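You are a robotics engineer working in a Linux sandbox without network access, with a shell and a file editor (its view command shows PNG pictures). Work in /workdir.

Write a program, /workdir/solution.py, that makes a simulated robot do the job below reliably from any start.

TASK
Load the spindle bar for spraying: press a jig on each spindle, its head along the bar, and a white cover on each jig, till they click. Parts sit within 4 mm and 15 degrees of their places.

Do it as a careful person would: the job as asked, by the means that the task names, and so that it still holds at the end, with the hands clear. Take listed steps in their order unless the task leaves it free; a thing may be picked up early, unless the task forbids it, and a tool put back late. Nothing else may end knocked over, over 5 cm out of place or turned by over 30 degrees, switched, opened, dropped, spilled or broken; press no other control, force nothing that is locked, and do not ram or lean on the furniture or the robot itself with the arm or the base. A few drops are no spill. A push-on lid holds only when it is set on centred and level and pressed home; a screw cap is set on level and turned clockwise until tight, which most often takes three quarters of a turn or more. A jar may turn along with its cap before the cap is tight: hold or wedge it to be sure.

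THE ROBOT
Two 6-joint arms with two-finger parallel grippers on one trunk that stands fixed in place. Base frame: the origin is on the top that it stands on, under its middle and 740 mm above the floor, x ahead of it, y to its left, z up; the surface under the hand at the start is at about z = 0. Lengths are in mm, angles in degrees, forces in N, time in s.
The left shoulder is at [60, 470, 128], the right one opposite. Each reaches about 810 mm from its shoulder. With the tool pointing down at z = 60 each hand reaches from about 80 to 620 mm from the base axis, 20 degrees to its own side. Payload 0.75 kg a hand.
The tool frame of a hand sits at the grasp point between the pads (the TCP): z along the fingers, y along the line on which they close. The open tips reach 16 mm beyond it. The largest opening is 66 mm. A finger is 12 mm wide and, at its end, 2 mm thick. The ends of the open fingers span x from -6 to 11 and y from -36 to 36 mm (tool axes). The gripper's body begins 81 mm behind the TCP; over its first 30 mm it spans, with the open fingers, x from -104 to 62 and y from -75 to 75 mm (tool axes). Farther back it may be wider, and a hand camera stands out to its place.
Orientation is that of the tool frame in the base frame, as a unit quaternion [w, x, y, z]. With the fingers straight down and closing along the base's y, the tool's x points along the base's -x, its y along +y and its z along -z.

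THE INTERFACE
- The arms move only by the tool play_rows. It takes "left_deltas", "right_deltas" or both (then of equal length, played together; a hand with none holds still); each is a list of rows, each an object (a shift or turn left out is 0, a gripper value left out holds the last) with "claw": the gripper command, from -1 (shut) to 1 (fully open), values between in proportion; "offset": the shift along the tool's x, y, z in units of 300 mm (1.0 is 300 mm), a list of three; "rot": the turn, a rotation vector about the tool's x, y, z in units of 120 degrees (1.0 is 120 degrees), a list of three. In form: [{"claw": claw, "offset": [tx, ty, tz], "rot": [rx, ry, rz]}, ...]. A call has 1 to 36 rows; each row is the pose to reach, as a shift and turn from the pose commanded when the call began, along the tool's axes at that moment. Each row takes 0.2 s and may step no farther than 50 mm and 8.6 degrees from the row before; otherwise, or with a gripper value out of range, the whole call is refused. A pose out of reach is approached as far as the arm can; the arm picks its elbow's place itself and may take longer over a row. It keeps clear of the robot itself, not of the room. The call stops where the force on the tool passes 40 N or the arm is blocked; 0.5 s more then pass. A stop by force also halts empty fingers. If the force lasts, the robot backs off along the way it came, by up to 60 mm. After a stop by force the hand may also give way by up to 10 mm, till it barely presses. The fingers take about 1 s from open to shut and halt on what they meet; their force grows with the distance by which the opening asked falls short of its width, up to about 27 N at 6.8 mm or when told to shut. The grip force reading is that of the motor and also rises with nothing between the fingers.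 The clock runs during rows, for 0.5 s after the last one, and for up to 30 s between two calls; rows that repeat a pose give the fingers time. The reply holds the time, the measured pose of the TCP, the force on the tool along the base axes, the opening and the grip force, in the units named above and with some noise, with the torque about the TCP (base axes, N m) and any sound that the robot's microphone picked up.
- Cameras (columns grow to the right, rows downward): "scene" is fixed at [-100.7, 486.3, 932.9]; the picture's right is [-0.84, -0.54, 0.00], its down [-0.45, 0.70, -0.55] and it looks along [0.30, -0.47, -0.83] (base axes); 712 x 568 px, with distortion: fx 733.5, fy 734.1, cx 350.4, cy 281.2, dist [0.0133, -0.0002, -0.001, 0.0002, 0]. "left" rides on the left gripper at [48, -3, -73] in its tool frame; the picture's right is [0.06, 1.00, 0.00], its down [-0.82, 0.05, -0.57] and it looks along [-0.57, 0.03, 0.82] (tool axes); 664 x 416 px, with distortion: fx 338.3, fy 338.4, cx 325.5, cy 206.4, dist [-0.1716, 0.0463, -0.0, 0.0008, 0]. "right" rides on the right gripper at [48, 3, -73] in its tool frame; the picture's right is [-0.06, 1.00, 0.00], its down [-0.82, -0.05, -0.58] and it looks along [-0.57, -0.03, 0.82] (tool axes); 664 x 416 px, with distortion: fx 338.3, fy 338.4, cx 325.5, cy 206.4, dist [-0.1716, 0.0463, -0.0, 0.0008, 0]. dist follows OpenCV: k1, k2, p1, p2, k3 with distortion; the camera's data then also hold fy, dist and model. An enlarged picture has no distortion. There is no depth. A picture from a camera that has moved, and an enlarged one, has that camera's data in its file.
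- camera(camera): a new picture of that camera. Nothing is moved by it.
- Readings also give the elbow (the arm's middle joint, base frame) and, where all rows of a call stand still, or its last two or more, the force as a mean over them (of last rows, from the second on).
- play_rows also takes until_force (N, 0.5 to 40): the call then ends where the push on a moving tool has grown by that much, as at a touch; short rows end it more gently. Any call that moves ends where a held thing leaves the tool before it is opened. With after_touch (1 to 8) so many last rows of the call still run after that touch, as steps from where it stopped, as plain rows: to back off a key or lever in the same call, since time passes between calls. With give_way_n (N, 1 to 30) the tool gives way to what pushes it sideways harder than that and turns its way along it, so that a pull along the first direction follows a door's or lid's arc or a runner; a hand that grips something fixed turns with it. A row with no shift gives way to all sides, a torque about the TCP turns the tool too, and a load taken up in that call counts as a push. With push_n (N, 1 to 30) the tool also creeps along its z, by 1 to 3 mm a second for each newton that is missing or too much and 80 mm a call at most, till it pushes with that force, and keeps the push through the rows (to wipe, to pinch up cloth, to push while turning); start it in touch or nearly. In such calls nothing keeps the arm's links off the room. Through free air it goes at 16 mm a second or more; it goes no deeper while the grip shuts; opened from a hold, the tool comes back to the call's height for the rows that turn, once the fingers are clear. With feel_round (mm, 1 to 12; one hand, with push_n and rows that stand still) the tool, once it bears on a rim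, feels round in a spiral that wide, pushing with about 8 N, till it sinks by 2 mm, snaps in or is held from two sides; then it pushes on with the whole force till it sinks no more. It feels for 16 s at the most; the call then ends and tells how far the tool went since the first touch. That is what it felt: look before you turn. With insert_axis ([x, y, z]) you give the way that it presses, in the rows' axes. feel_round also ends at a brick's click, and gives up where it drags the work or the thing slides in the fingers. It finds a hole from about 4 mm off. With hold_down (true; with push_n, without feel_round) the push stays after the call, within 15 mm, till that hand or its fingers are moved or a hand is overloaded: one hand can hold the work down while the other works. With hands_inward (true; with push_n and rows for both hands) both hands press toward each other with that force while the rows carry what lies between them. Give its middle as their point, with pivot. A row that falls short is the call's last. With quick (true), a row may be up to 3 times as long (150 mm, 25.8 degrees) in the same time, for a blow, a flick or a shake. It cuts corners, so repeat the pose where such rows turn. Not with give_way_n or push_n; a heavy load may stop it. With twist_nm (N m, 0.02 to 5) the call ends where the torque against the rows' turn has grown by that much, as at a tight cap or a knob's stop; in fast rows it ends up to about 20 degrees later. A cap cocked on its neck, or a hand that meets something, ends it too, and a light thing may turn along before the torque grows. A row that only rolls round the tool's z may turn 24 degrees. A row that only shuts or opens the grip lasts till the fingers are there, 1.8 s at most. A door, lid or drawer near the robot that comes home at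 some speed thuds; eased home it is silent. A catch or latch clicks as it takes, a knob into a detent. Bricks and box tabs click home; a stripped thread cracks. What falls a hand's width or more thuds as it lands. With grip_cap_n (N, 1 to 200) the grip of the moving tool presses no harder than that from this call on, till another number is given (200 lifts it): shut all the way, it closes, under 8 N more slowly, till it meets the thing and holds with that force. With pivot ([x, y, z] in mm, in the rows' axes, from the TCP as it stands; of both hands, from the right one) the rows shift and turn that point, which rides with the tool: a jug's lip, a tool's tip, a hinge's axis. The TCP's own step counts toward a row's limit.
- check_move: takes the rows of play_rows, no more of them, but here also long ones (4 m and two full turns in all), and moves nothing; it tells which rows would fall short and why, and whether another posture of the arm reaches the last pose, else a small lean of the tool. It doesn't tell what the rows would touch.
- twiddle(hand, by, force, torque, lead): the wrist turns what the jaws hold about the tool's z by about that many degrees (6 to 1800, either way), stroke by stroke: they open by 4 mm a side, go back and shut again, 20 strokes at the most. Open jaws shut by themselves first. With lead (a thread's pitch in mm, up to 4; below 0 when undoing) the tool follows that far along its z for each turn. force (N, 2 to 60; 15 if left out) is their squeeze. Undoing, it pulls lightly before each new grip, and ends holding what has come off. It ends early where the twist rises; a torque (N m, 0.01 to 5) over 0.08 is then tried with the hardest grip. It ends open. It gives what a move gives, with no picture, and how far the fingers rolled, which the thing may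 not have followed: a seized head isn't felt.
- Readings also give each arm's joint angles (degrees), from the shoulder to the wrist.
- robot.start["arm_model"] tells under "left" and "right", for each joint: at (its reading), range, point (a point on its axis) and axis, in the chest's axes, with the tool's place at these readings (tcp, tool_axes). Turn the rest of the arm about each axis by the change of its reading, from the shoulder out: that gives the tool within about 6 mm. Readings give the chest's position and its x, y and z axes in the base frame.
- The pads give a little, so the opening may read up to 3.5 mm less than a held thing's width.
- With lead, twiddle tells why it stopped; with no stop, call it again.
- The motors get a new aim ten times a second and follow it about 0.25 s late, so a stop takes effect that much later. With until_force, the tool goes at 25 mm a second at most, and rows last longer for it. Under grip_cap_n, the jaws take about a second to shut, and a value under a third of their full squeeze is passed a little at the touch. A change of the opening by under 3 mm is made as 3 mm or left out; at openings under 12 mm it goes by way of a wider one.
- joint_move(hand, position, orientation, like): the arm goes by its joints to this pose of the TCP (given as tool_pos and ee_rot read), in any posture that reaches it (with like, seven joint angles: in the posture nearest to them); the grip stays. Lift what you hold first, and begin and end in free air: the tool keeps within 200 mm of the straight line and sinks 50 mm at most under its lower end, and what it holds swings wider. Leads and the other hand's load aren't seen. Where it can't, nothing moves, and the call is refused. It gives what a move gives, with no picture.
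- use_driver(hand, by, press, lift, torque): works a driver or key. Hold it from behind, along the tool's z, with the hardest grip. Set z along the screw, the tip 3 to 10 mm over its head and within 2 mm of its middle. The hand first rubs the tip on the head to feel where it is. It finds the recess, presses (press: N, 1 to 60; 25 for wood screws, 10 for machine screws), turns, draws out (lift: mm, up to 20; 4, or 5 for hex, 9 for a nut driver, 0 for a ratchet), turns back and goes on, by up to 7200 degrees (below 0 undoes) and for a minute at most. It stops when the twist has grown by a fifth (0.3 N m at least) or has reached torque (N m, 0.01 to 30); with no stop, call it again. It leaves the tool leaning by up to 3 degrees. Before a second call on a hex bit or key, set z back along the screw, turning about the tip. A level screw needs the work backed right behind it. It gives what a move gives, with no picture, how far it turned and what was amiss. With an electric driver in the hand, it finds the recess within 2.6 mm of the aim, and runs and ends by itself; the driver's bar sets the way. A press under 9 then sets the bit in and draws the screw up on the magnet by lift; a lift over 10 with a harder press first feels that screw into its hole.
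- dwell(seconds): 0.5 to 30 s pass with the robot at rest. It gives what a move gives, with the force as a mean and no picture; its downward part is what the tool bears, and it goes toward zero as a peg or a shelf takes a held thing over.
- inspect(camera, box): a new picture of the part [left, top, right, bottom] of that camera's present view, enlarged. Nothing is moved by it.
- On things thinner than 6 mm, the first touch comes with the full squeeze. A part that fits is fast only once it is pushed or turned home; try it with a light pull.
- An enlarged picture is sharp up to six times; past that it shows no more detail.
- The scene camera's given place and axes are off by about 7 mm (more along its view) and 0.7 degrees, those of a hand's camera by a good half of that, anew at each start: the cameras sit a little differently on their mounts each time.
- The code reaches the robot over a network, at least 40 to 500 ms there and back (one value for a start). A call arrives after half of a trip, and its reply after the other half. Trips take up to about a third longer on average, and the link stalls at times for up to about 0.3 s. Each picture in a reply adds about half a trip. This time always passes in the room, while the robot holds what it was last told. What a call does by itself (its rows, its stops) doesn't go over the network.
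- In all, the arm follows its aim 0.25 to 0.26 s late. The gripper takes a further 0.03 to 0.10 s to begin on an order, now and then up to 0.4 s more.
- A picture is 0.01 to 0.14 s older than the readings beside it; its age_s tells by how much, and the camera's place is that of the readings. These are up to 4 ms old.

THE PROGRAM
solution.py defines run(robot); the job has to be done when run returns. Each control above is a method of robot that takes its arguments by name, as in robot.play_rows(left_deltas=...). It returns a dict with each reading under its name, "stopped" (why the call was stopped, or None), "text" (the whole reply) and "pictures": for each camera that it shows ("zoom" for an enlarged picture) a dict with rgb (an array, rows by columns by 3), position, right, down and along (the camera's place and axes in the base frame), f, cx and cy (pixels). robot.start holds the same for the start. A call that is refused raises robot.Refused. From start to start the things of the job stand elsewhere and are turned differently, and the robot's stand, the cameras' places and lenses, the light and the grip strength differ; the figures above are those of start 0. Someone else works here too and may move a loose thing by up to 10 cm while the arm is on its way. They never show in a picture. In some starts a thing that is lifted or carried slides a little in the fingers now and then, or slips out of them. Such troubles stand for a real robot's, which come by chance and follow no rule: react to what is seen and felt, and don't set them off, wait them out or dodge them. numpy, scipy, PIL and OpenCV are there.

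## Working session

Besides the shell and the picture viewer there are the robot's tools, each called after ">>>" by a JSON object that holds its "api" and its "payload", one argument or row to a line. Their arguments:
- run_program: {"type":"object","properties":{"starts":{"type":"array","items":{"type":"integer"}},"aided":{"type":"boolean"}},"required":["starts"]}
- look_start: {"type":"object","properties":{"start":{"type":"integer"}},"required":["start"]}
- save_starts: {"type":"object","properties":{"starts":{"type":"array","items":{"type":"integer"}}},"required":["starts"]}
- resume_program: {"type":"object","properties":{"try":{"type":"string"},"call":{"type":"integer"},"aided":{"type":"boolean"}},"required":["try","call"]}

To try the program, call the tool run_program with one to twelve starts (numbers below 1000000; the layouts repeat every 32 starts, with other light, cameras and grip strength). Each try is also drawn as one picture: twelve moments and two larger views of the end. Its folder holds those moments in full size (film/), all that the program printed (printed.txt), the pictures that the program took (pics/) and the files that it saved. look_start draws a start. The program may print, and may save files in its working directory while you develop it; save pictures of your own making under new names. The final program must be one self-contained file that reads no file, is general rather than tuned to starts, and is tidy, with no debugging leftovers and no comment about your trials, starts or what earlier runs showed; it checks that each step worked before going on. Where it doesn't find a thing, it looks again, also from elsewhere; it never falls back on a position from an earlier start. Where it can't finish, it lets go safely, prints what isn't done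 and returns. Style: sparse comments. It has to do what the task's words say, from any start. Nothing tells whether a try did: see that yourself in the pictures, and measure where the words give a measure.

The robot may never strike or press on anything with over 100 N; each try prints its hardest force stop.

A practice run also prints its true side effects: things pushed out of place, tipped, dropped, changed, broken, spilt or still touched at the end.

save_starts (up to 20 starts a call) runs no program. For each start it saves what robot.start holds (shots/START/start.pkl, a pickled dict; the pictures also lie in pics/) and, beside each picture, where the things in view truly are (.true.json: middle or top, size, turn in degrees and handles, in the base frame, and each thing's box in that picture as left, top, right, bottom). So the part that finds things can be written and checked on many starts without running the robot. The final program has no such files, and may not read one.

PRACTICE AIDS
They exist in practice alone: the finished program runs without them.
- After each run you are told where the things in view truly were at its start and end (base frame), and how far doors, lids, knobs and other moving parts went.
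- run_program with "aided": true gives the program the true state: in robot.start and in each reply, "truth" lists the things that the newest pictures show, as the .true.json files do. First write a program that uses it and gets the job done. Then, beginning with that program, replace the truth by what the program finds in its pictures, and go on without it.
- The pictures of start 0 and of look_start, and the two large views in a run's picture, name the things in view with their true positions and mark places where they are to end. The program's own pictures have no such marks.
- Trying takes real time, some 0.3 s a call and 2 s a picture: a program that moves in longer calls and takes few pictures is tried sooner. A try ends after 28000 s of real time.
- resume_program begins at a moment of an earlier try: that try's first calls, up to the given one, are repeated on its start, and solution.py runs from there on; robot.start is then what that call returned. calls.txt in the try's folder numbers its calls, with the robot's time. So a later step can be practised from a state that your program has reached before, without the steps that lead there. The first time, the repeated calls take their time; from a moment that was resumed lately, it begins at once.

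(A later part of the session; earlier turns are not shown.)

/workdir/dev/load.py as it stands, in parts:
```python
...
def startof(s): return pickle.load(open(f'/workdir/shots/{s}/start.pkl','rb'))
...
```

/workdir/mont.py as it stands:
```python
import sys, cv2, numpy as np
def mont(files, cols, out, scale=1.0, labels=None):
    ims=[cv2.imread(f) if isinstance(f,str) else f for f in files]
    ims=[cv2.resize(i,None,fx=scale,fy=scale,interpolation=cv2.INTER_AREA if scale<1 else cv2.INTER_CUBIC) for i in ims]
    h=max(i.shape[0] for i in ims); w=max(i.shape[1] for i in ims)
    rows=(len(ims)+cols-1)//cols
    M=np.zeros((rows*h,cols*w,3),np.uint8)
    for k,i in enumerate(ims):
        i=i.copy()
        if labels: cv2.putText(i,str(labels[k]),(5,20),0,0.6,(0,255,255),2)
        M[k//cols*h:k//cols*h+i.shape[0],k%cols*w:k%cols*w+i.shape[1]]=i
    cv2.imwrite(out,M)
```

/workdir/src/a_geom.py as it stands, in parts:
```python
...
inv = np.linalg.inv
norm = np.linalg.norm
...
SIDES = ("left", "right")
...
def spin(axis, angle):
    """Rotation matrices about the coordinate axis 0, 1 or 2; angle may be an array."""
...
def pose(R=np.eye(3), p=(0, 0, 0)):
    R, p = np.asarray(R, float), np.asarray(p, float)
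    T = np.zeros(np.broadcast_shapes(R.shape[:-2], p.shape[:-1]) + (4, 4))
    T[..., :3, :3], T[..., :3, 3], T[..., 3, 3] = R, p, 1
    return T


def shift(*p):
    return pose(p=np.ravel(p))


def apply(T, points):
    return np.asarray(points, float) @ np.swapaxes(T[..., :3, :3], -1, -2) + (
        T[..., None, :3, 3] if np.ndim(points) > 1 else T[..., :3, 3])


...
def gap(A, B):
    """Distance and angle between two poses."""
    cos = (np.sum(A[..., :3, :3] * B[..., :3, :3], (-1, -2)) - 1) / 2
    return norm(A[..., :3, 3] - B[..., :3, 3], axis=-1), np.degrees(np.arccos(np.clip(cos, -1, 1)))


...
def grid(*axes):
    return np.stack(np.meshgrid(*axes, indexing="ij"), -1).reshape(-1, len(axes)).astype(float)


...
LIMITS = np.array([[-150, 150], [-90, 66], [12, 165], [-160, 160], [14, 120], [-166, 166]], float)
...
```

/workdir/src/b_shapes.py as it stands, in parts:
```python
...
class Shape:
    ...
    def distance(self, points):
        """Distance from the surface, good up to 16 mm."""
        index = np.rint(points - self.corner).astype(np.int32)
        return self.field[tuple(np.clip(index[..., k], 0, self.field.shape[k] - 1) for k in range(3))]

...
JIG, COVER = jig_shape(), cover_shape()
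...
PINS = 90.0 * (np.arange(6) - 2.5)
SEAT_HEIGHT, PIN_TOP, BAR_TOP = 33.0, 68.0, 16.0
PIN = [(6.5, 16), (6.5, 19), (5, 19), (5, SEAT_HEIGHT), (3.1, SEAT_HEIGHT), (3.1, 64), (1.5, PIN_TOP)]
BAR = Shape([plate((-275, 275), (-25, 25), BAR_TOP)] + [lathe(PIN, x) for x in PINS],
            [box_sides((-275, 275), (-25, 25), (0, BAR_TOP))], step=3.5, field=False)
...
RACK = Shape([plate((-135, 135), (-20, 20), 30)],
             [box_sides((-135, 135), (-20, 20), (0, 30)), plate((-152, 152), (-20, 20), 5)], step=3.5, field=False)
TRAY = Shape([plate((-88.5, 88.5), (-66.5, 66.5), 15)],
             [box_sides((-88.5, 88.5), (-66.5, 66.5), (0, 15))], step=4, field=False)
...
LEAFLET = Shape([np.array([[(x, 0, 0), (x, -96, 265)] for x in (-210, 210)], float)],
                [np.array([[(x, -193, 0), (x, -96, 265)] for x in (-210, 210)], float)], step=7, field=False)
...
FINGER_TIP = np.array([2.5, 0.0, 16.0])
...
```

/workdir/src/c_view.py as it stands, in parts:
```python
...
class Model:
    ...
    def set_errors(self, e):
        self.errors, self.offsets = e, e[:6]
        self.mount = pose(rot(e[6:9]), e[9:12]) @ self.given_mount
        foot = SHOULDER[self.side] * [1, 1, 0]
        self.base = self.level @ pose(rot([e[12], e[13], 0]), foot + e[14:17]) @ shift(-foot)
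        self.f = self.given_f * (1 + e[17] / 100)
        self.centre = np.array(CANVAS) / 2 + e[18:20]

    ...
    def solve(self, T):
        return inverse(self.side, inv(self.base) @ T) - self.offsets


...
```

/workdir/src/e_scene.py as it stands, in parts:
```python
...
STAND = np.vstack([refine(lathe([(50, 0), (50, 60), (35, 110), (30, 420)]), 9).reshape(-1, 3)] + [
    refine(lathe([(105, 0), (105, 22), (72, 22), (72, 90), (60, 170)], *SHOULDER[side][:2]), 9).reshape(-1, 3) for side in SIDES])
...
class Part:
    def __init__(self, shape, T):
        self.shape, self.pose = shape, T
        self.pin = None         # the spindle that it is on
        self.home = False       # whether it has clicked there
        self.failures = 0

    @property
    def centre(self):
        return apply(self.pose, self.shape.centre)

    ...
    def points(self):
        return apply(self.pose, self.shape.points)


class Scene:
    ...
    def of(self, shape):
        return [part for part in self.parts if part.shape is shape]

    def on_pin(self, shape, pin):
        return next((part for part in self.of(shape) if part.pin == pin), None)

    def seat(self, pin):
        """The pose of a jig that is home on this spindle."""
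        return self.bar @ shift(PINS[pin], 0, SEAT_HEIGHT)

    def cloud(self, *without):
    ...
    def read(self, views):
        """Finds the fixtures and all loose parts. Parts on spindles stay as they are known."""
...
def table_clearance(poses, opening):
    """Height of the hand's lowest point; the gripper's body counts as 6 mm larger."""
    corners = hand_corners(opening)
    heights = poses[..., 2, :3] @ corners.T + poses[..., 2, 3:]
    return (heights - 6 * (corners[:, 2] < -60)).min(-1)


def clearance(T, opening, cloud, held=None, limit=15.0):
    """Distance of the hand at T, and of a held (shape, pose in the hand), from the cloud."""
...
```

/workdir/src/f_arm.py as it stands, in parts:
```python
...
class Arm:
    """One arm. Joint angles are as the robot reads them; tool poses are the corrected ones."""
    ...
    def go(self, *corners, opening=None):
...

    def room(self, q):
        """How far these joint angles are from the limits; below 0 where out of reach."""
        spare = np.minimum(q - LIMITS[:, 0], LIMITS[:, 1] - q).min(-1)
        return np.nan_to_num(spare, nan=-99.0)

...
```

```bash
cd /workdir && cat > src/g_plan.py <<'E'


# ---------------------------------------------------------------- grasps and rests

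STANDOFF, LIFT, SLACK = 45.0, 50.0, 12.0


class Grasps:
    """Tool poses in a part's axes, with the width that each closes on, its cost, and whether it can mount the part."""

    def __init__(self, shape, options):
        kept = []
        for point, frame, lean, depth, width, cost, mounts in options:
            beyond = (depth - 6 * abs(np.sin(np.radians(lean)))) / np.cos(np.radians(lean))
            for flip in spin(2, [0, 180]):
                T = pose(frame @ spin(1, lean) @ flip, point) @ shift([0, 0, beyond] - FINGER_TIP)
                if clearance(T, width + 8, shape.points[::2]) > 2.5:
                    kept.append((T, width, cost, mounts))
        self.poses, self.widths, self.costs, self.mounts = (np.array(column) for column in zip(*kept))


def jig_grasps():
    """Across the socket from any side, and across the head from above."""
    sideways = np.array([[0, 1, 0], [0, 0, -1], [-1, 0, 0]], float)
    for height, roll, lean, depth in itertools.product((18, 26, 31), range(0, 360, 15), (-45, -30, -15, 0, 15, 27, 35, 42), (5, 9)):
        cost = abs(height - 26) / 8 + 2 * abs(np.sin(np.radians(roll))) + (depth < 9) / 2
        yield (0, 0, height), spin(2, roll) @ sideways, lean, depth, 12, cost, True
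    for x, lean in itertools.product((-17, 17), range(-45, 46, 15)):
        yield (x, 0, 86), spin(1, 180), lean, 8, 20, 2 + abs(lean) / 30, True


def cover_grasps():
    """Across the walls from the crown or the open side, and slanted from a wall's edge to the crown."""
    for x, lean in itertools.product((0, -12, 12), range(-45, 46, 15)):
        cost = abs(x) / 8 + abs(lean) / 30
        yield (x, 0, 2), spin(1, 180), lean, 8, 24.2, cost, True
        yield (x, 0, 0), np.eye(3), lean, 6, 24.2, cost, False
        for roll in (-70, 70):
            yield (x, 0, 0), spin(0, roll) @ spin(1, 180), lean, 1.5, 32.5, cost, False


JIG.grasps, COVER.grasps = Grasps(JIG, jig_grasps()), Grasps(COVER, cover_grasps())

# Ways to put a part on the table: its pose when it is let go, and the pose that it then takes.
JIG.rests = np.array([[pose(spin(0, 87), (0, 50, 6.4))] * 2, [pose(spin(0, -90), (0, -50, 10.5))] * 2])
STANDING = shift(0, 0, 15.8)
COVER.rests = np.array([[STANDING] * 2] + [[pose(spin(0, 90 * s), (0, 0, 12.1))] * 2 for s in (-1, 1)] + [
    [pose(spin(0, 20 * s), (0, -12 * s, 0)) @ shift(0, 12 * s, 0) @ STANDING, STANDING] for s in (-1, 1)])
SPOTS = (pose(p=grid(np.arange(120, 361, 40), np.arange(-360, 401, 40), [0]))[:, None] @ pose(spin(2, np.arange(0, 360, 30)))).reshape(-1, 4, 4)
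SHARED_SPOT = np.array([240.0, 0, 0])


# ---------------------------------------------------------------- planning

JOINT_MARGIN = np.array([4, 4, 18, 6, 4, 6])
HALF_TURNS = pose(spin(2, [0, 180]))


class Move:
    """An arm takes a part with a grasp and lets it go at goal: on a spindle, or on the table."""

    def __init__(self, cost, arm=None, part=None, grasp=None, goal=None, pin=None, rest=None):
        self.cost, self.arm, self.part, self.grasp = cost, arm, part, grasp
        self.goal, self.pin, self.rest = goal, pin, rest


def cheapest(costs, extra, patience=400):
    """The index with the least sum of costs and extra(*index), which is slow and never negative."""
    best, least = None, np.inf
    for flat in np.argsort(costs, axis=None)[:patience]:
        index = np.unravel_index(flat, costs.shape)
        if costs[index] >= least - 0.2:
            break
        total = costs[index] + extra(*index)
        if total < least:
            best, least = index, total
    return best, least


def strain(arm, poses):
    """Cost of an arm's way in to these tool poses and up from them; infinite where it can't go."""
    q = arm.model.solve(np.array([poses, poses @ shift(0, 0, -STANDOFF), shift(0, 0, LIFT) @ poses]))
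    room = arm.room(q, JOINT_MARGIN).min(0)
    return np.where((room > 0) & (np.ptp(q, axis=0).max(-1) < 40), 10 / (np.abs(room) + 5), np.inf)


def crowding(T, width, cloud, margin):
    """Cost of how close the hand passes things on its way in to T and up from it."""
    least = 8.0
    legs = [(T @ shift(0, 0, -back), width + SLACK) for back in (0, 15, 30)] + [(T @ shift(0, 0, -STANDOFF), width + 2 * SLACK)]
    for T, opening in legs + [(shift(0, 0, up) @ T, width) for up in (LIFT / 2, LIFT)]:
        least = min(least, clearance(T, opening, cloud, limit=8.0))
        if least < margin:
            return np.inf
    return (8 - least) / 1.5


def above_table(grasps, T):
    """Which grasps of a part at T keep the hand off the table."""
    good = np.zeros(len(grasps.poses), bool)
    for width in np.unique(grasps.widths):
        good[grasps.widths == width] = table_clearance(T @ grasps.poses[grasps.widths == width], width + SLACK) > 1.2
    return good


class Planner:
    """Chooses the next move for the loose parts of one shape."""

    def __init__(self, scene, arms, shape, margin):
        self.scene, self.arms, self.shape, self.grasps, self.margin = scene, arms, shape, shape.grasps, margin
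        self.parts = [part for part in scene.of(shape) if part.pin is None]
        self.clouds = {part: scene.cloud(part) for part in self.parts}
        self.goals = [(pin, scene.place(shape, pin) @ turn) for pin in scene.open_pins(shape) for turn in HALF_TURNS]
        self.mounting = np.array([[np.where(self.grasps.mounts & above_table(self.grasps, goal), strain(arm, goal @ self.grasps.poses), np.inf)
                                   for _, goal in self.goals] for arm in arms]).reshape(len(arms), -1, len(self.grasps.poses))
        self.known = {}

    def crowding(self, part, T, grasp):
        key = part, T.tobytes(), grasp
        if key not in self.known:
            self.known[key] = crowding(T @ self.grasps.poses[grasp], self.grasps.widths[grasp], self.clouds[part], self.margin)
        return self.known[key]

    def picking(self, part, T):
        """Cost of each grasp for each arm, apart from crowding."""
        costs = np.full((len(self.arms), len(self.grasps.poses)), np.inf)
        good = above_table(self.grasps, T)
        costs[:, good] = [strain(arm, T @ self.grasps.poses[good]) + self.grasps.costs[good] for arm in self.arms]
        for failed in part.failed_grasps:
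            moved, turned = gap(self.grasps.poses, self.grasps.poses[failed])
            costs += 1 + 3 * np.exp(-moved / 15 - turned / 20)
        return costs

    def touches(self, part, T):
        """Whether the part at T would meet another loose one."""
        return any(self.shape.distance(apply(inv(T), other.points)).min() < 1.2 for other in self.scene.parts
                   if other is not part and other.pin is None and norm(other.centre - T[:3, 3]) < 200)

    def burial(self, part):
        return 8.0 * any(self.touches(part, shift(0, 0, up) @ part.pose) for up in (7, 14, 25))

    def direct(self, part, T, pin_costs=0.0):
        """The best move that takes a part from T onto a spindle."""
        costs = self.picking(part, T)[:, None] + self.mounting + np.reshape(pin_costs, (-1, 1))
        costs[:, [self.touches(part, goal) for _, goal in self.goals]] = np.inf
        index, cost = cheapest(costs, lambda _, goal, grasp: self.crowding(part, T, grasp) + self.crowding(part, self.goals[goal][1], grasp), 3000)
        if index is None:
            return Move(np.inf)
        pin, goal = self.goals[index[1]]
        return Move(cost, self.arms[index[0]], part, index[2], goal, pin)

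    def staged(self, part):
        """The best move that puts a part down where it is easier to take onto a spindle."""
        picks = self.picking(part, part.pose)
        for grasp in np.flatnonzero(np.isfinite(picks).any(0)):
            picks[:, grasp] += self.crowding(part, part.pose, grasp)
        cloud = self.clouds[part]
        things = cKDTree(cloud[cloud[:, 2] < 60, :2])
        best = Move(np.inf)
        for release, rest in self.shape.rests:
            usable = np.where(above_table(self.grasps, release), picks, np.inf)
            options = [np.unravel_index(k, picks.shape) for k in np.argsort(usable, axis=None)[:16] if np.isfinite(usable.flat[k])]
            if not options:
                continue
            footprints = apply(SPOTS @ rest, self.shape.points[::len(self.shape.points) // 25])[..., :2]
            spots = SPOTS[things.query(footprints, distance_upper_bound=30)[0].min(1) > 20]
            detour = 25 + norm(spots[:, :3, 3] - SHARED_SPOT, axis=1) / 25
            onward = detour
            for arm, mounting in zip(self.arms, self.mounting.min(1, initial=np.inf) + self.grasps.costs):
                good = np.isfinite(mounting) & above_table(self.grasps, rest)
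                onward = np.minimum(onward, (strain(arm, spots[:, None] @ rest @ self.grasps.poses[good]) + mounting[good]).min(1, initial=np.inf))
            costs = np.array([picks[arm, grasp] + strain(self.arms[arm], spots @ release @ self.grasps.poses[grasp]) for arm, grasp in options])

            def extra(option, spot):
                close = self.crowding(part, spots[spot] @ release, options[option][1])
                if np.isinf(close):
                    return close
                return close + max(0, min(detour[spot], self.direct(part, spots[spot] @ rest).cost) - onward[spot])

            index, cost = cheapest(costs + onward + norm(spots[:, :3, 3] - part.centre, axis=1) / 300, extra, 150)
            if cost + 5 < best.cost:
                arm, grasp = options[index[0]]
                best = Move(cost + 5, self.arms[arm], part, grasp, spots[index[1]] @ release, rest=spots[index[1]] @ rest)
        return best

    def next_move(self):
        if not self.parts or not self.goals:
            return Move(np.inf)
        reachable = sum(np.isfinite(self.picking(part, part.pose)[:, None] + self.mounting).any((0, 2)) for part in self.parts)
        demand = np.repeat(reachable.reshape(-1, 2).max(1), 2)
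        pin_costs = 0.7 * (demand - demand[demand > 0].min(initial=6)).clip(0)
        moves = [self.direct(part, part.pose, pin_costs) for part in self.parts]
        if min(move.cost + self.burial(part) for move, part in zip(moves, self.parts)) > 10:
            moves += [self.staged(part) for part in self.parts]
        return min(moves, key=lambda move: move.cost + (self.burial(move.part) if move.part else 0))
E
python - <<'E'
import re
p='/workdir/src/e_scene.py'; s=open(p).read()
s=s.replace("        self.failures = 0\n","        self.failed_grasps = []\n")
s=s.replace('''    def seat(self, pin):
        """The pose of a jig that is home on this spindle."""
        return self.bar @ shift(PINS[pin], 0, SEAT_HEIGHT)
''','''    def place(self, shape, pin):
        """The pose of a jig or cover that is home on this spindle."""
        if shape is JIG:
            return self.bar @ shift(PINS[pin], 0, SEAT_HEIGHT)
        return self.on_pin(JIG, pin).pose @ shift(0, 0, COVER_HEIGHT)

    def open_pins(self, shape):
        return [pin for pin in range(6) if not self.on_pin(shape, pin) and (shape is JIG or self.on_pin(JIG, pin))]
''')
open(p,'w').write(s)
p='/workdir/src/b_shapes.py'; s=open(p).read()
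s=s.replace("SEAT_HEIGHT, PIN_TOP, BAR_TOP = 33.0, 68.0, 16.0\n","BAR_TOP, SEAT_HEIGHT, PIN_TOP = 16.0, 35.0, 68.0\nCOVER_HEIGHT = 86.5     # of a seated cover's middle over its jig's origin\n")
open(p,'w').write(s)
p='/workdir/src/f_arm.py'; s=open(p).read()
s=s.replace('''    def room(self, q):
        """How far these joint angles are from the limits; below 0 where out of reach."""
        spare = np.minimum(q - LIMITS[:, 0], LIMITS[:, 1] - q).min(-1)
''','''    def room(self, q, margin=0):
        """How far these joint angles are from the limits; below 0 where out of reach."""
        spare = (np.minimum(q - LIMITS[:, 0], LIMITS[:, 1] - q) - margin).min(-1)
''')
open(p,'w').write(s)
E
cat > dev/plansim.py <<'E'
exec(open('/workdir/dev/load.py').read())
def cached(s):
    c=pickle.load(open(f'/workdir/cache/{s}.pkl','rb')); scene=Scene(); rob=types.SimpleNamespace(start=startof(s))
    arms=[Arm(rob,x,scene) for x in SIDES]
    scene.bar,scene.rack,scene.tray,scene.leaflet=c['fix']; scene.parts=[Part(JIG if j else COVER,T) for j,T in c['parts']]
    for a in arms: a.model.level=c['level']; a.model.set_errors(c['errors'][a.side])
    return scene,arms
def gname(shape,g):
    T=shape.grasps.poses[g]; return f"tip{np.round(apply(T,FINGER_TIP)).astype(int)} a{np.round(T[:3,2],1)} x{np.round(T[:3,0],1)}"
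if __name__=='__main__':
  print(len(JIG.grasps.poses),len(COVER.grasps.poses))
  for s in map(int,sys.argv[2:]):
    scene,arms=cached(s); out=[]; T0=time.time()
    for shape in (JIG,COVER):
        for it in range(20):
            if not scene.open_pins(shape): break
            t=time.time(); m=Planner(scene,arms,shape,2.0).next_move()
            if m.part is None: out.append('STUCK'+str([p.centre.round() for p in scene.of(shape) if p.pin is None])); break
            if sys.argv[1]=='v': print(s,'JC'[shape is COVER],m.arm.side[0],m.part.centre.round(),'->',m.pin if m.rest is None else (m.rest[:2,3].round(),m.goal[2,2].round(2)),f'{m.cost:.1f}',gname(shape,m.grasp),f'{time.time()-t:.1f}s')
            out.append(f"{m.arm.side[0]}{'s' if m.pin is None else m.pin}:{m.cost:.0f}")
            m.part.pose=m.goal if m.rest is None else m.rest; m.part.pin=m.pin
        out.append('|')
    print(s,' '.join(out),f'{time.time()-T0:.0f}s',flush=True)
E
time python dev/plansim.py v 0
```

```text
1957 168
0 J r [263.  40.  12.] -> 0 2.1 tip[ 0 -2 25] a[ 0.  -0.9 -0.5] x[ 0.   0.5 -0.9] 0.6s
0 J l [156.  93.   8.] -> 3 1.0 tip[ 0 -2 25] a[ 0.  -0.9 -0.5] x[ 0.   0.5 -0.9] 0.4s
0 J l [355. 350.   8.] -> 2 1.4 tip[ 0 -2 25] a[ 0.  -0.9 -0.5] x[ 0.   0.5 -0.9] 0.4s
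0 J l [189. 249.   9.] -> 4 1.7 tip[ 0 -2 25] a[ 0.  -0.8 -0.6] x[ 0.   0.6 -0.8] 0.2s
0 J l [345. 252.   9.] -> 5 5.5 tip[ 0 -2 25] a[ 0.  -0.8 -0.6] x[ 0.   0.6 -0.8] 0.2s
0 C r [ 180. -264.   13.] -> (array([240.,  40.]), np.float64(0.0)) 33.4 tip[ 0  1 -1] a[ 0.   0.9 -0.3] x[-1.  0. -0.] 0.9s
0 C r [240.  40.  12.] -> (array([240.,  40.]), np.float64(0.0)) 32.4 tip[ 0  1 -1] a[ 0.   0.9 -0.3] x[-1.  0. -0.] 0.9s
0 C r [240.  40.  12.] -> (array([240.,  40.]), np.float64(0.0)) 32.4 tip[ 0  1 -1] a[ 0.   0.9 -0.3] x[-1.  0. -0.] 1.0s
0 C r [240.  40.  12.] -> (array([240.,  40.]), np.float64(0.0)) 32.4 tip[ 0  1 -1] a[ 0.   0.9 -0.3] x[-1.  0. -0.] 0.9s
0 C r [240.  40.  12.] -> (array([240.,  40.]), np.float64(0.0)) 32.4 tip[ 0  1 -1] a[ 0.   0.9 -0.3] x[-1.  0. -0.] 0.9s
0 C r [240.  40.  12.] -> (array([240.,  40.]), np.float64(0.0)) 32.4 tip[ 0  1 -1] a[ 0.   0.9 -0.3] x[-1.  0. -0.] 0.9s
0 C r [240.  40.  12.] -> (array([240.,  40.]), np.float64(0.0)) 32.4 tip[ 0  1 -1] a[ 0.   0.9 -0.3] x[-1.  0. -0.] 0.9s
0 C r [240.  40.  12.] -> (array([240.,  40.]), np.float64(0.0)) 32.4 tip[ 0  1 -1] a[ 0.   0.9 -0.3] x[-1.  0. -0.] 0.9s
0 C r [240.  40.  12.] -> (array([240.,  40.]), np.float64(0.0)) 32.4 tip[ 0  1 -1] a[ 0.   0.9 -0.3] x[-1.  0. -0.] 0.9s
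0 C r [240.  40.  12.] -> (array([240.,  40.]), np.float64(0.0)) 32.4 tip[ 0  1 -1] a[ 0.   0.9 -0.3] x[-1.  0. -0.] 0.9s
0 C r [240.  40.  12.] -> (array([240.,  40.]), np.float64(0.0)) 32.4 tip[ 0  1 -1] a[ 0.   0.9 -0.3] x[-1.  0. -0.] 0.9s
0 C r [240.  40.  12.] -> (array([240.,  40.]), np.float64(0.0)) 32.4 tip[ 0  1 -1] a[ 0.   0.9 -0.3] x[-1.  0. -0.] 0.9s
0 C r [240.  40.  12.] -> (array([240.,  40.]), np.float64(0.0)) 32.4 tip[ 0  1 -1] a[ 0.   0.9 -0.3] x[-1.  0. -0.] 0.9s
0 C r [240.  40.  12.] -> (array([240.,  40.]), np.float64(0.0)) 32.4 tip[ 0  1 -1] a[ 0.   0.9 -0.3] x[-1.  0. -0.] 0.8s
0 C r [240.  40.  12.] -> (array([240.,  40.]), np.float64(0.0)) 32.4 tip[ 0  1 -1] a[ 0.   0.9 -0.3] x[-1.  0. -0.] 0.9s
0 C r [240.  40.  12.] -> (array([240.,  40.]), np.float64(0.0)) 32.4 tip[ 0  1 -1] a[ 0.   0.9 -0.3] x[-1.  0. -0.] 0.9s
0 C r [240.  40.  12.] -> (array([240.,  40.]), np.float64(0.0)) 32.4 tip[ 0  1 -1] a[ 0.   0.9 -0.3] x[-1.  0. -0.] 0.9s
0 C r [240.  40.  12.] -> (array([240.,  40.]), np.float64(0.0)) 32.4 tip[ 0  1 -1] a[ 0.   0.9 -0.3] x[-1.  0. -0.] 0.9s
0 C r [240.  40.  12.] -> (array([240.,  40.]), np.float64(0.0)) 32.4 tip[ 0  1 -1] a[ 0.   0.9 -0.3] x[-1.  0. -0.] 0.9s
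0 C r [240.  40.  12.] -> (array([240.,  40.]), np.float64(0.0)) 32.4 tip[ 0  1 -1] a[ 0.   0.9 -0.3] x[-1.  0. -0.] 0.9s
0 r0:2 l3:1 l2:1 l4:2 l5:6 STUCK[array([344.,  -4.,   8.])] | rs:33 rs:32 rs:32 rs:32 rs:32 rs:32 rs:32 rs:32 rs:32 rs:32 rs:32 rs:32 rs:32 rs:32 rs:32 rs:32 rs:32 rs:32 rs:32 rs:32 | 20s
real	0m20.903s
user	0m22.436s
sys	0m0.132s
```

```bash
cd /workdir && cat > dev/topview.py <<'E'
def topview(scene,extra=(),k=1.3,box=(-20,620,-460,520)):
    x0,x1,y0,y1=box; im=np.full((int((x1-x0)*k),int((y1-y0)*k),3),60,np.uint8)
    def dots(P,c):
        for p in P[np.argsort(P[:,2])]:
            u,v=int((y1-p[1])*k),int((x1-p[0])*k)
            cv2.circle(im,(u,v),max(1,int(k)),tuple(int(a*min(1,.5+p[2]/80)) for a in c),-1)
    dots(apply(scene.bar,BAR.points),(200,160,160)); dots(apply(scene.rack,RACK.points),(255,255,255)); dots(apply(scene.tray,TRAY.points),(200,255,200))
    L=apply(scene.leaflet,LEAFLET.points); dots(L[L[:,2]<30],(255,255,255)); dots(STAND,(120,120,120))
    for p in scene.parts: dots(p.points,(0,140,255) if p.shape is JIG else (255,255,255))
    for P in extra: dots(P,(255,0,255))
    return im
E
cat > t.py <<'E'
__name__='x'
exec(open('/workdir/dev/plansim.py').read()); exec(open('/workdir/dev/topview.py').read())
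scene,arms=cached(0)
part=min(scene.of(JIG),key=lambda a:norm(a.centre[:2]-[346,-5]))
cl=scene.cloud(part); G=JIG.grasps
good=np.flatnonzero(above_table(G,part.pose))
res=[(clearance(part.pose@G.poses[g],24,cl),clearance(part.pose@G.poses[g],18,cl),g) for g in good]
for c,c2,g in sorted(res)[::-1][:10]: print(round(c,1),round(c2,1),gname(JIG,g),[strain(a,part.pose@G.poses[g]).round(1) for a in arms])
cv2.imwrite('v/a.png',topview(scene))
G=COVER.grasps
for rel,rest in COVER.rests:
    print([ (round(float(table_clearance(rel@G.poses[g],G.widths[g]+12)),1)) for g in range(len(G.poses)) if G.widths[g]>30 and abs(G.poses[g][0,2])<.01 and abs(G.poses[g][0,3])<5])
E
python t.py
```

```text
-0.2 0.8 tip[ 0 -1 30] a[ 0.  -0.7 -0.7] x[ 0.  -0.7  0.7] [np.float64(inf), np.float64(inf)]
-0.4 1.6 tip[ 0 -3 19] a[ 0.  -1.   0.3] x[0.  0.3 1. ] [np.float64(inf), np.float64(0.4)]
-0.7 0.2 tip[ 0 -2 30] a[ 0.  -0.8 -0.6] x[ 0.   0.6 -0.8] [np.float64(1.4), np.float64(inf)]
-1.1 0.2 tip[ 0 -2 30] a[ 0.  -0.8 -0.6] x[ 0.  -0.6  0.8] [np.float64(0.7), np.float64(inf)]
-1.3 -0.5 tip[ 0 -2 30] a[ 0.  -0.9 -0.5] x[ 0.   0.5 -0.9] [np.float64(inf), np.float64(0.7)]
-1.5 -0.5 tip[ 0 -2 30] a[ 0.  -0.9 -0.5] x[ 0.  -0.5  0.9] [np.float64(0.4), np.float64(0.7)]
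-1.5 -0.5 tip[ 0 -1 25] a[ 0.  -0.7 -0.7] x[ 0.  -0.7  0.7] [np.float64(inf), np.float64(inf)]
-1.9 -1.0 tip[ 0 -2 25] a[ 0.  -0.8 -0.6] x[ 0.   0.6 -0.8] [np.float64(1.5), np.float64(1.9)]
-1.9 -1.0 tip[ 0 -2 25] a[ 0.  -0.8 -0.6] x[ 0.  -0.6  0.8] [np.float64(0.7), np.float64(1.4)]
-2.0 -1.4 tip[ 0 -3 30] a[ 0.  -1.  -0.3] x[ 0.  -0.3  1. ] [np.float64(0.4), np.float64(0.5)]
[-31.7, -31.7, -31.7, -31.7]
[-248.1, -248.1, 2.4, 2.4]
[2.4, 2.4, -248.1, -248.1]
[-63.0, -63.0, -0.6, -0.6]
[-0.6, -0.6, -63.0, -63.0]
```

View /workdir/v/a.png

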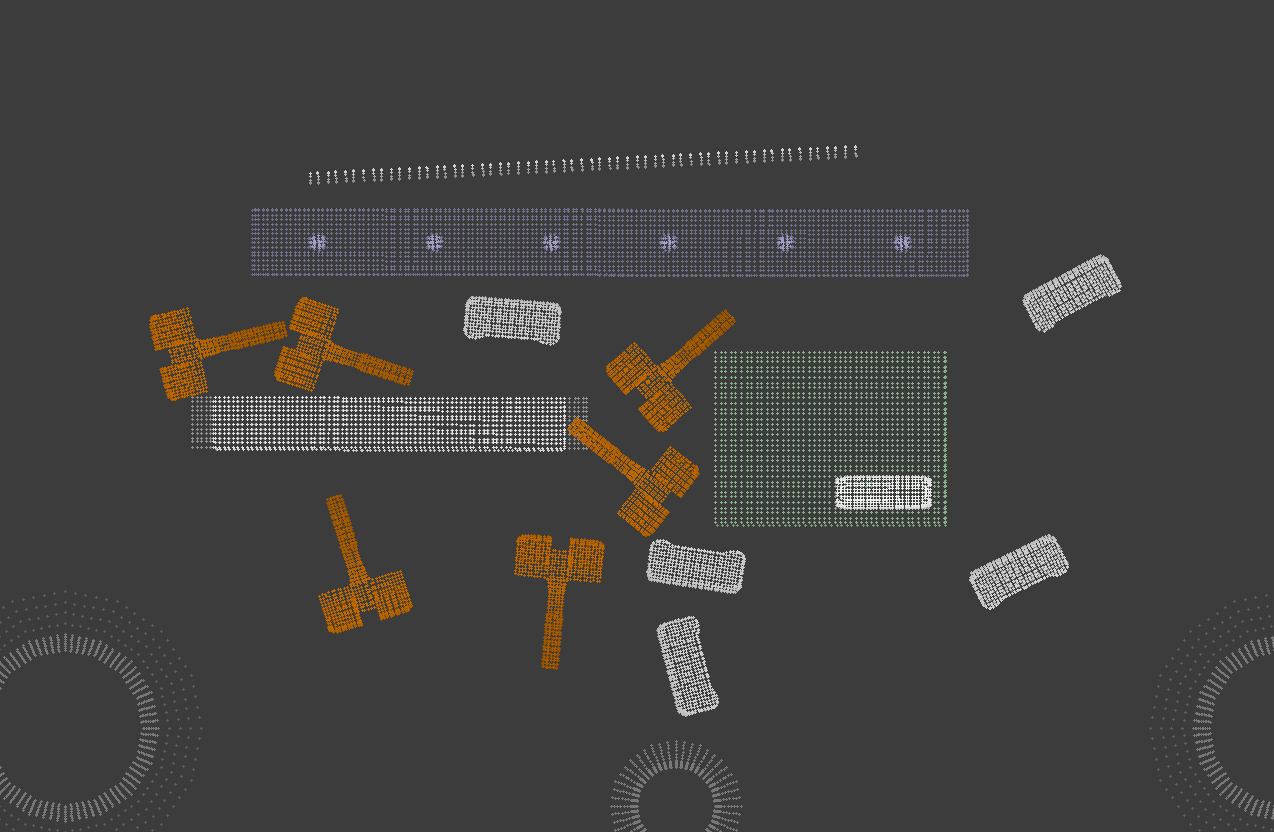

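```bash
cd /workdir && python - <<'E'
p='/workdir/src/g_plan.py'; s=open(p).read()
s=s.replace("STANDOFF, LIFT, SLACK = 45.0, 50.0, 12.0","STANDOFF, LIFT = 45.0, 50.0")
s=s.replace('''    for x, lean in itertools.product((-17, 17), range(-45, 46, 15)):''','''    for roll, lean in itertools.product((0, 180), (-30, -15, 0, 10)):
        yield (0, 3.2, 51), spin(2, roll) @ sideways, lean, 7, 10.5, 3, True
    for x, lean in itertools.product((-17, 17), range(-45, 46, 15)):''')
s=s.replace('"""Across the socket from any side, and across the head from above."""','"""Across the socket from any side, across the neck, and across the head from above."""')
s=s.replace("itertools.product((18, 26, 31),","itertools.product((12, 19, 26, 32),")
s=s.replace("spin(0, 20 * s), (0, -12 * s, 0)","spin(0, 22 * s), (0, -12 * s, 0)")
s=s.replace('''def crowding(T, width, cloud, margin):''','''def crowding(T, width, slack, cloud, margin):''')
s=s.replace("width + SLACK) for back in (0, 15, 30)] + [(T @ shift(0, 0, -STANDOFF), width + 2 * SLACK)]","width + slack) for back in (0, 15, 30, STANDOFF)]")
s=s.replace('''def above_table(grasps, T):''','''def above_table(grasps, T, slack=0.0):''').replace("width + SLACK) > 1.2","width + slack) > 1.2")
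s=s.replace("def __init__(self, scene, arms, shape, margin):\n        self.scene, self.arms, self.shape, self.grasps, self.margin = scene, arms, shape, shape.grasps, margin",
"def __init__(self, scene, arms, shape, slack, margin):\n        self.scene, self.arms, self.shape, self.grasps = scene, arms, shape, shape.grasps\n        self.slack, self.margin = slack, margin")
s=s.replace("self.grasps.widths[grasp], self.clouds[part], self.margin)","self.grasps.widths[grasp], self.slack, self.clouds[part], self.margin)")
s=s.replace("good = above_table(self.grasps, T)\n","good = above_table(self.grasps, T, self.slack)\n")
s=s.replace("good = np.isfinite(mounting) & above_table(self.grasps, rest)","good = np.isfinite(mounting) & above_table(self.grasps, rest, self.slack)")
open(p,'w').write(s)
p='/workdir/dev/plansim.py'; s=open(p).read()
s=s.replace("m=Planner(scene,arms,shape,2.0).next_move()\n","m=Planner(scene,arms,shape,12,2.0).next_move()\n            if m.part is None: out.append('T'); m=Planner(scene,arms,shape,7,.5).next_move()\n")
open(p,'w').write(s)
E
time python dev/plansim.py v 0; (python dev/plansim.py q 1 2 5 7 8 > /tmp/a.txt & python dev/plansim.py q 13 14 20 25 27 > /tmp/b.txt; wait; cat /tmp/a.txt /tmp/b.txt)
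```

```text
2665 168
0 J r [263.  40.  12.] -> 0 2.1 tip[ 0 -2 25] a[ 0.  -0.9 -0.5] x[ 0.   0.5 -0.9] 0.7s
0 J l [156.  93.   8.] -> 3 1.0 tip[ 0 -2 25] a[ 0.  -0.9 -0.5] x[ 0.   0.5 -0.9] 0.6s
0 J l [355. 350.   8.] -> 2 1.4 tip[ 0 -2 25] a[ 0.  -0.9 -0.5] x[ 0.   0.5 -0.9] 0.5s
0 J l [189. 249.   9.] -> 4 1.7 tip[ 0 -2 25] a[ 0.  -0.8 -0.6] x[ 0.   0.6 -0.8] 0.4s
0 J r [344.  -4.   8.] -> 1 4.2 tip[ 0 -3 50] a[ 0.  -1.  -0.2] x[ 0.   0.2 -1. ] 0.3s
0 J l [345. 252.   9.] -> 5 5.5 tip[ 0 -2 25] a[ 0.  -0.8 -0.6] x[ 0.   0.6 -0.8] 0.1s
0 C r [ 394. -305.   12.] -> (array([ 360., -320.]), np.float64(0.93)) 6.3 tip[ 0 -1 -1] a[ 0.  -0.9 -0.3] x[ 1.  0. -0.] 1.9s
0 C r [ 360. -320.   16.] -> 0 1.3 tip[ 0  0 -6] a[ 0.  0. -1.] x[1. 0. 0.] 0.5s
0 C l [108.  -9.  13.] -> (array([120.,  80.]), np.float64(0.93)) 7.0 tip[0 0 0] a[-0.3  0.9 -0.3] x[-1.  -0.2  0.1] 1.4s
0 C l [120.  80.  16.] -> 5 0.5 tip[ 0  0 -6] a[ 0.  0. -1.] x[1. 0. 0.] 0.3s
0 C l [184. -15.  13.] -> (array([160.,   0.]), np.float64(0.93)) 6.3 tip[ 0  1 -1] a[ 0.   0.9 -0.3] x[ 1. -0.  0.] 1.0s
0 C l [160.   0.  16.] -> 4 0.6 tip[ 0  0 -6] a[ 0.  0. -1.] x[1. 0. 0.] 0.3s
0 C r [ 180. -264.   13.] -> (array([ 160., -200.]), np.float64(0.93)) 7.1 tip[ 0  1 -1] a[ 0.   0.9 -0.3] x[ 1. -0.  0.] 0.7s
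0 C r [ 160. -200.   16.] -> 1 1.1 tip[ 2  0 -4] a[ 0.3  0.  -1. ] x[1.  0.  0.3] 0.2s
0 r0:2 l3:1 l2:1 l4:2 r1:4 l5:6 | rs:6 r0:1 ls:7 l5:1 ls:6 l4:1 rs:7 r1:1 T STUCK[array([373., 126.,  12.]), array([ 241., -160.,   20.])] | 9s
2665 168
1 r0:2 l2:1 l3:5 l4:1 l5:3 l1:3 | rs:6 r0:1 ls:6 l5:1 rs:7 r1:2 T STUCK[array([380.,  52.,  12.]), array([ 322., -162.,   19.]), array([ 239., -161.,   19.])] | 14s
2 l3:3 l4:2 l2:4 ls:8 l5:1 ls:9 r1:1 T STUCK[array([369.,  31.,   8.])] | rs:6 l4:1 rs:7 l5:1 rs:7 r1:1 ls:7 l3:1 T r2:8 | 19s
5 r0:1 l2:2 l1:3 l3:2 l4:3 l5:2 | ls:7 l5:0 rs:8 l4:1 rs:8 r0:1 rs:9 r1:1 T STUCK[array([321.,  -3.,  12.]), array([ 337., -150.,   12.])] | 7s
7 r1:2 l4:4 l3:3 ls:11 l5:3 T l2:8 T r0:8 | rs:6 r0:1 rs:7 r1:1 rs:7 l5:1 ls:7 l4:1 ls:9 l3:1 ls:9 r2:1 | 16s
8 r0:2 l4:2 l3:3 r1:3 l2:4 ls:8 l5:1 | ls:7 l5:1 rs:7 r0:1 ls:7 l4:1 ls:9 l3:1 rs:9 r1:1 ls:13 r2:2 | 13s
2665 168
13 r0:1 l2:2 l3:4 l4:6 l5:7 T STUCK[array([386., 313.,   9.])] | ls:6 l5:1 rs:7 r0:1 ls:8 l4:1 rs:8 r2:2 T STUCK[array([384., 127.,  12.]), array([ 261., -156.,   20.])] | 14s
14 l2:2 l5:3 l4:3 ls:9 l3:1 ls:12 r1:3 T rs:17 r0:1 | ls:6 l5:1 rs:6 r0:1 rs:7 l4:1 rs:7 r1:1 rs:8 r2:1 T STUCK[array([331.,  34.,  12.])] | 16s
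20 r0:1 r1:1 l5:3 l2:2 ls:7 l4:1 l3:1 | rs:6 l5:1 rs:6 r0:1 rs:7 r1:1 rs:8 l4:1 T STUCK[array([392., -86.,  12.]), array([ 248., -205.,   19.])] | 20s
25 l3:4 l4:4 r0:3 l2:1 l5:4 ls:9 r1:1 | rs:7 r0:1 rs:7 l5:1 T STUCK[array([ 380., -168.,   13.]), array([330.,  69.,  17.]), array([ 291., -161.,   20.]), array([105., -11.,  13.])] | 13s
27 r1:1 r0:2 l4:1 l3:1 l2:4 ls:7 l5:1 | ls:6 l5:1 rs:6 r0:1 ls:7 l4:1 rs:7 r1:1 T STUCK[array([ 382., -114.,   13.]), array([241., -83.,  19.])] | 13s
real	0m10.316s
user	0m12.266s
sys	0m0.195s
```

```bash
cd /workdir && cat exp/survey.py; ls dev; grep -rn "cache/" dev/*.py t.py exp/*.py | head
```

```text
import pickle
SURVEY=np.array([[-12,-28,116,-8,90,56],[-6,-4,90,-2,100,80],[2,10,68,-14,116,144],[4,8,70,-16,106,150],[-8,-24,114,-26,60,146],[-70,-2,104,56,34,120],[-48,20,66,-4,50,112],[-22,0,94,-50,96,0],[-74,34,42,40,90,-96],[-72,-22,106,-20,72,-66],[-72,-30,128,2,72,-58],[-70,-28,124,0,66,-116],[-28,-6,106,-64,60,-76]],float)
def run(robot):
    np.set_printoptions(precision=2,suppress=True,linewidth=200)
    arms=[Arm(robot,s) for s in SIDES]
    log=[]
    for a in arms:
        q=a.q; a.anchor(); a.go(PARK)
    for a in arms:
        for q in list(SURVEY)+[PARK]:
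            q=q*(1 if a.side=='left' else MIRROR)
            a.go(q)
            d=robot.camera(camera=a.side)
            log.append((a.side,d['pictures'][a.side],a.opening,d.get('truth')))
    pickle.dump((robot.start,log),open('log.pkl','wb'))
cal.py
drv.py
kin.py
load.py
plansim.py
topview.py
dev/plansim.py:3:    c=pickle.load(open(f'/workdir/cache/{s}.pkl','rb')); scene=Scene(); rob=types.SimpleNamespace(start=startof(s))
exp/base.py:8:    c=min((pickle.load(open(f,'rb')) for f in glob.glob('/workdir/cache/*.pkl')),key=lambda c:norm(np.array(c['key'])-robot.start['left_tool_pos']))
```

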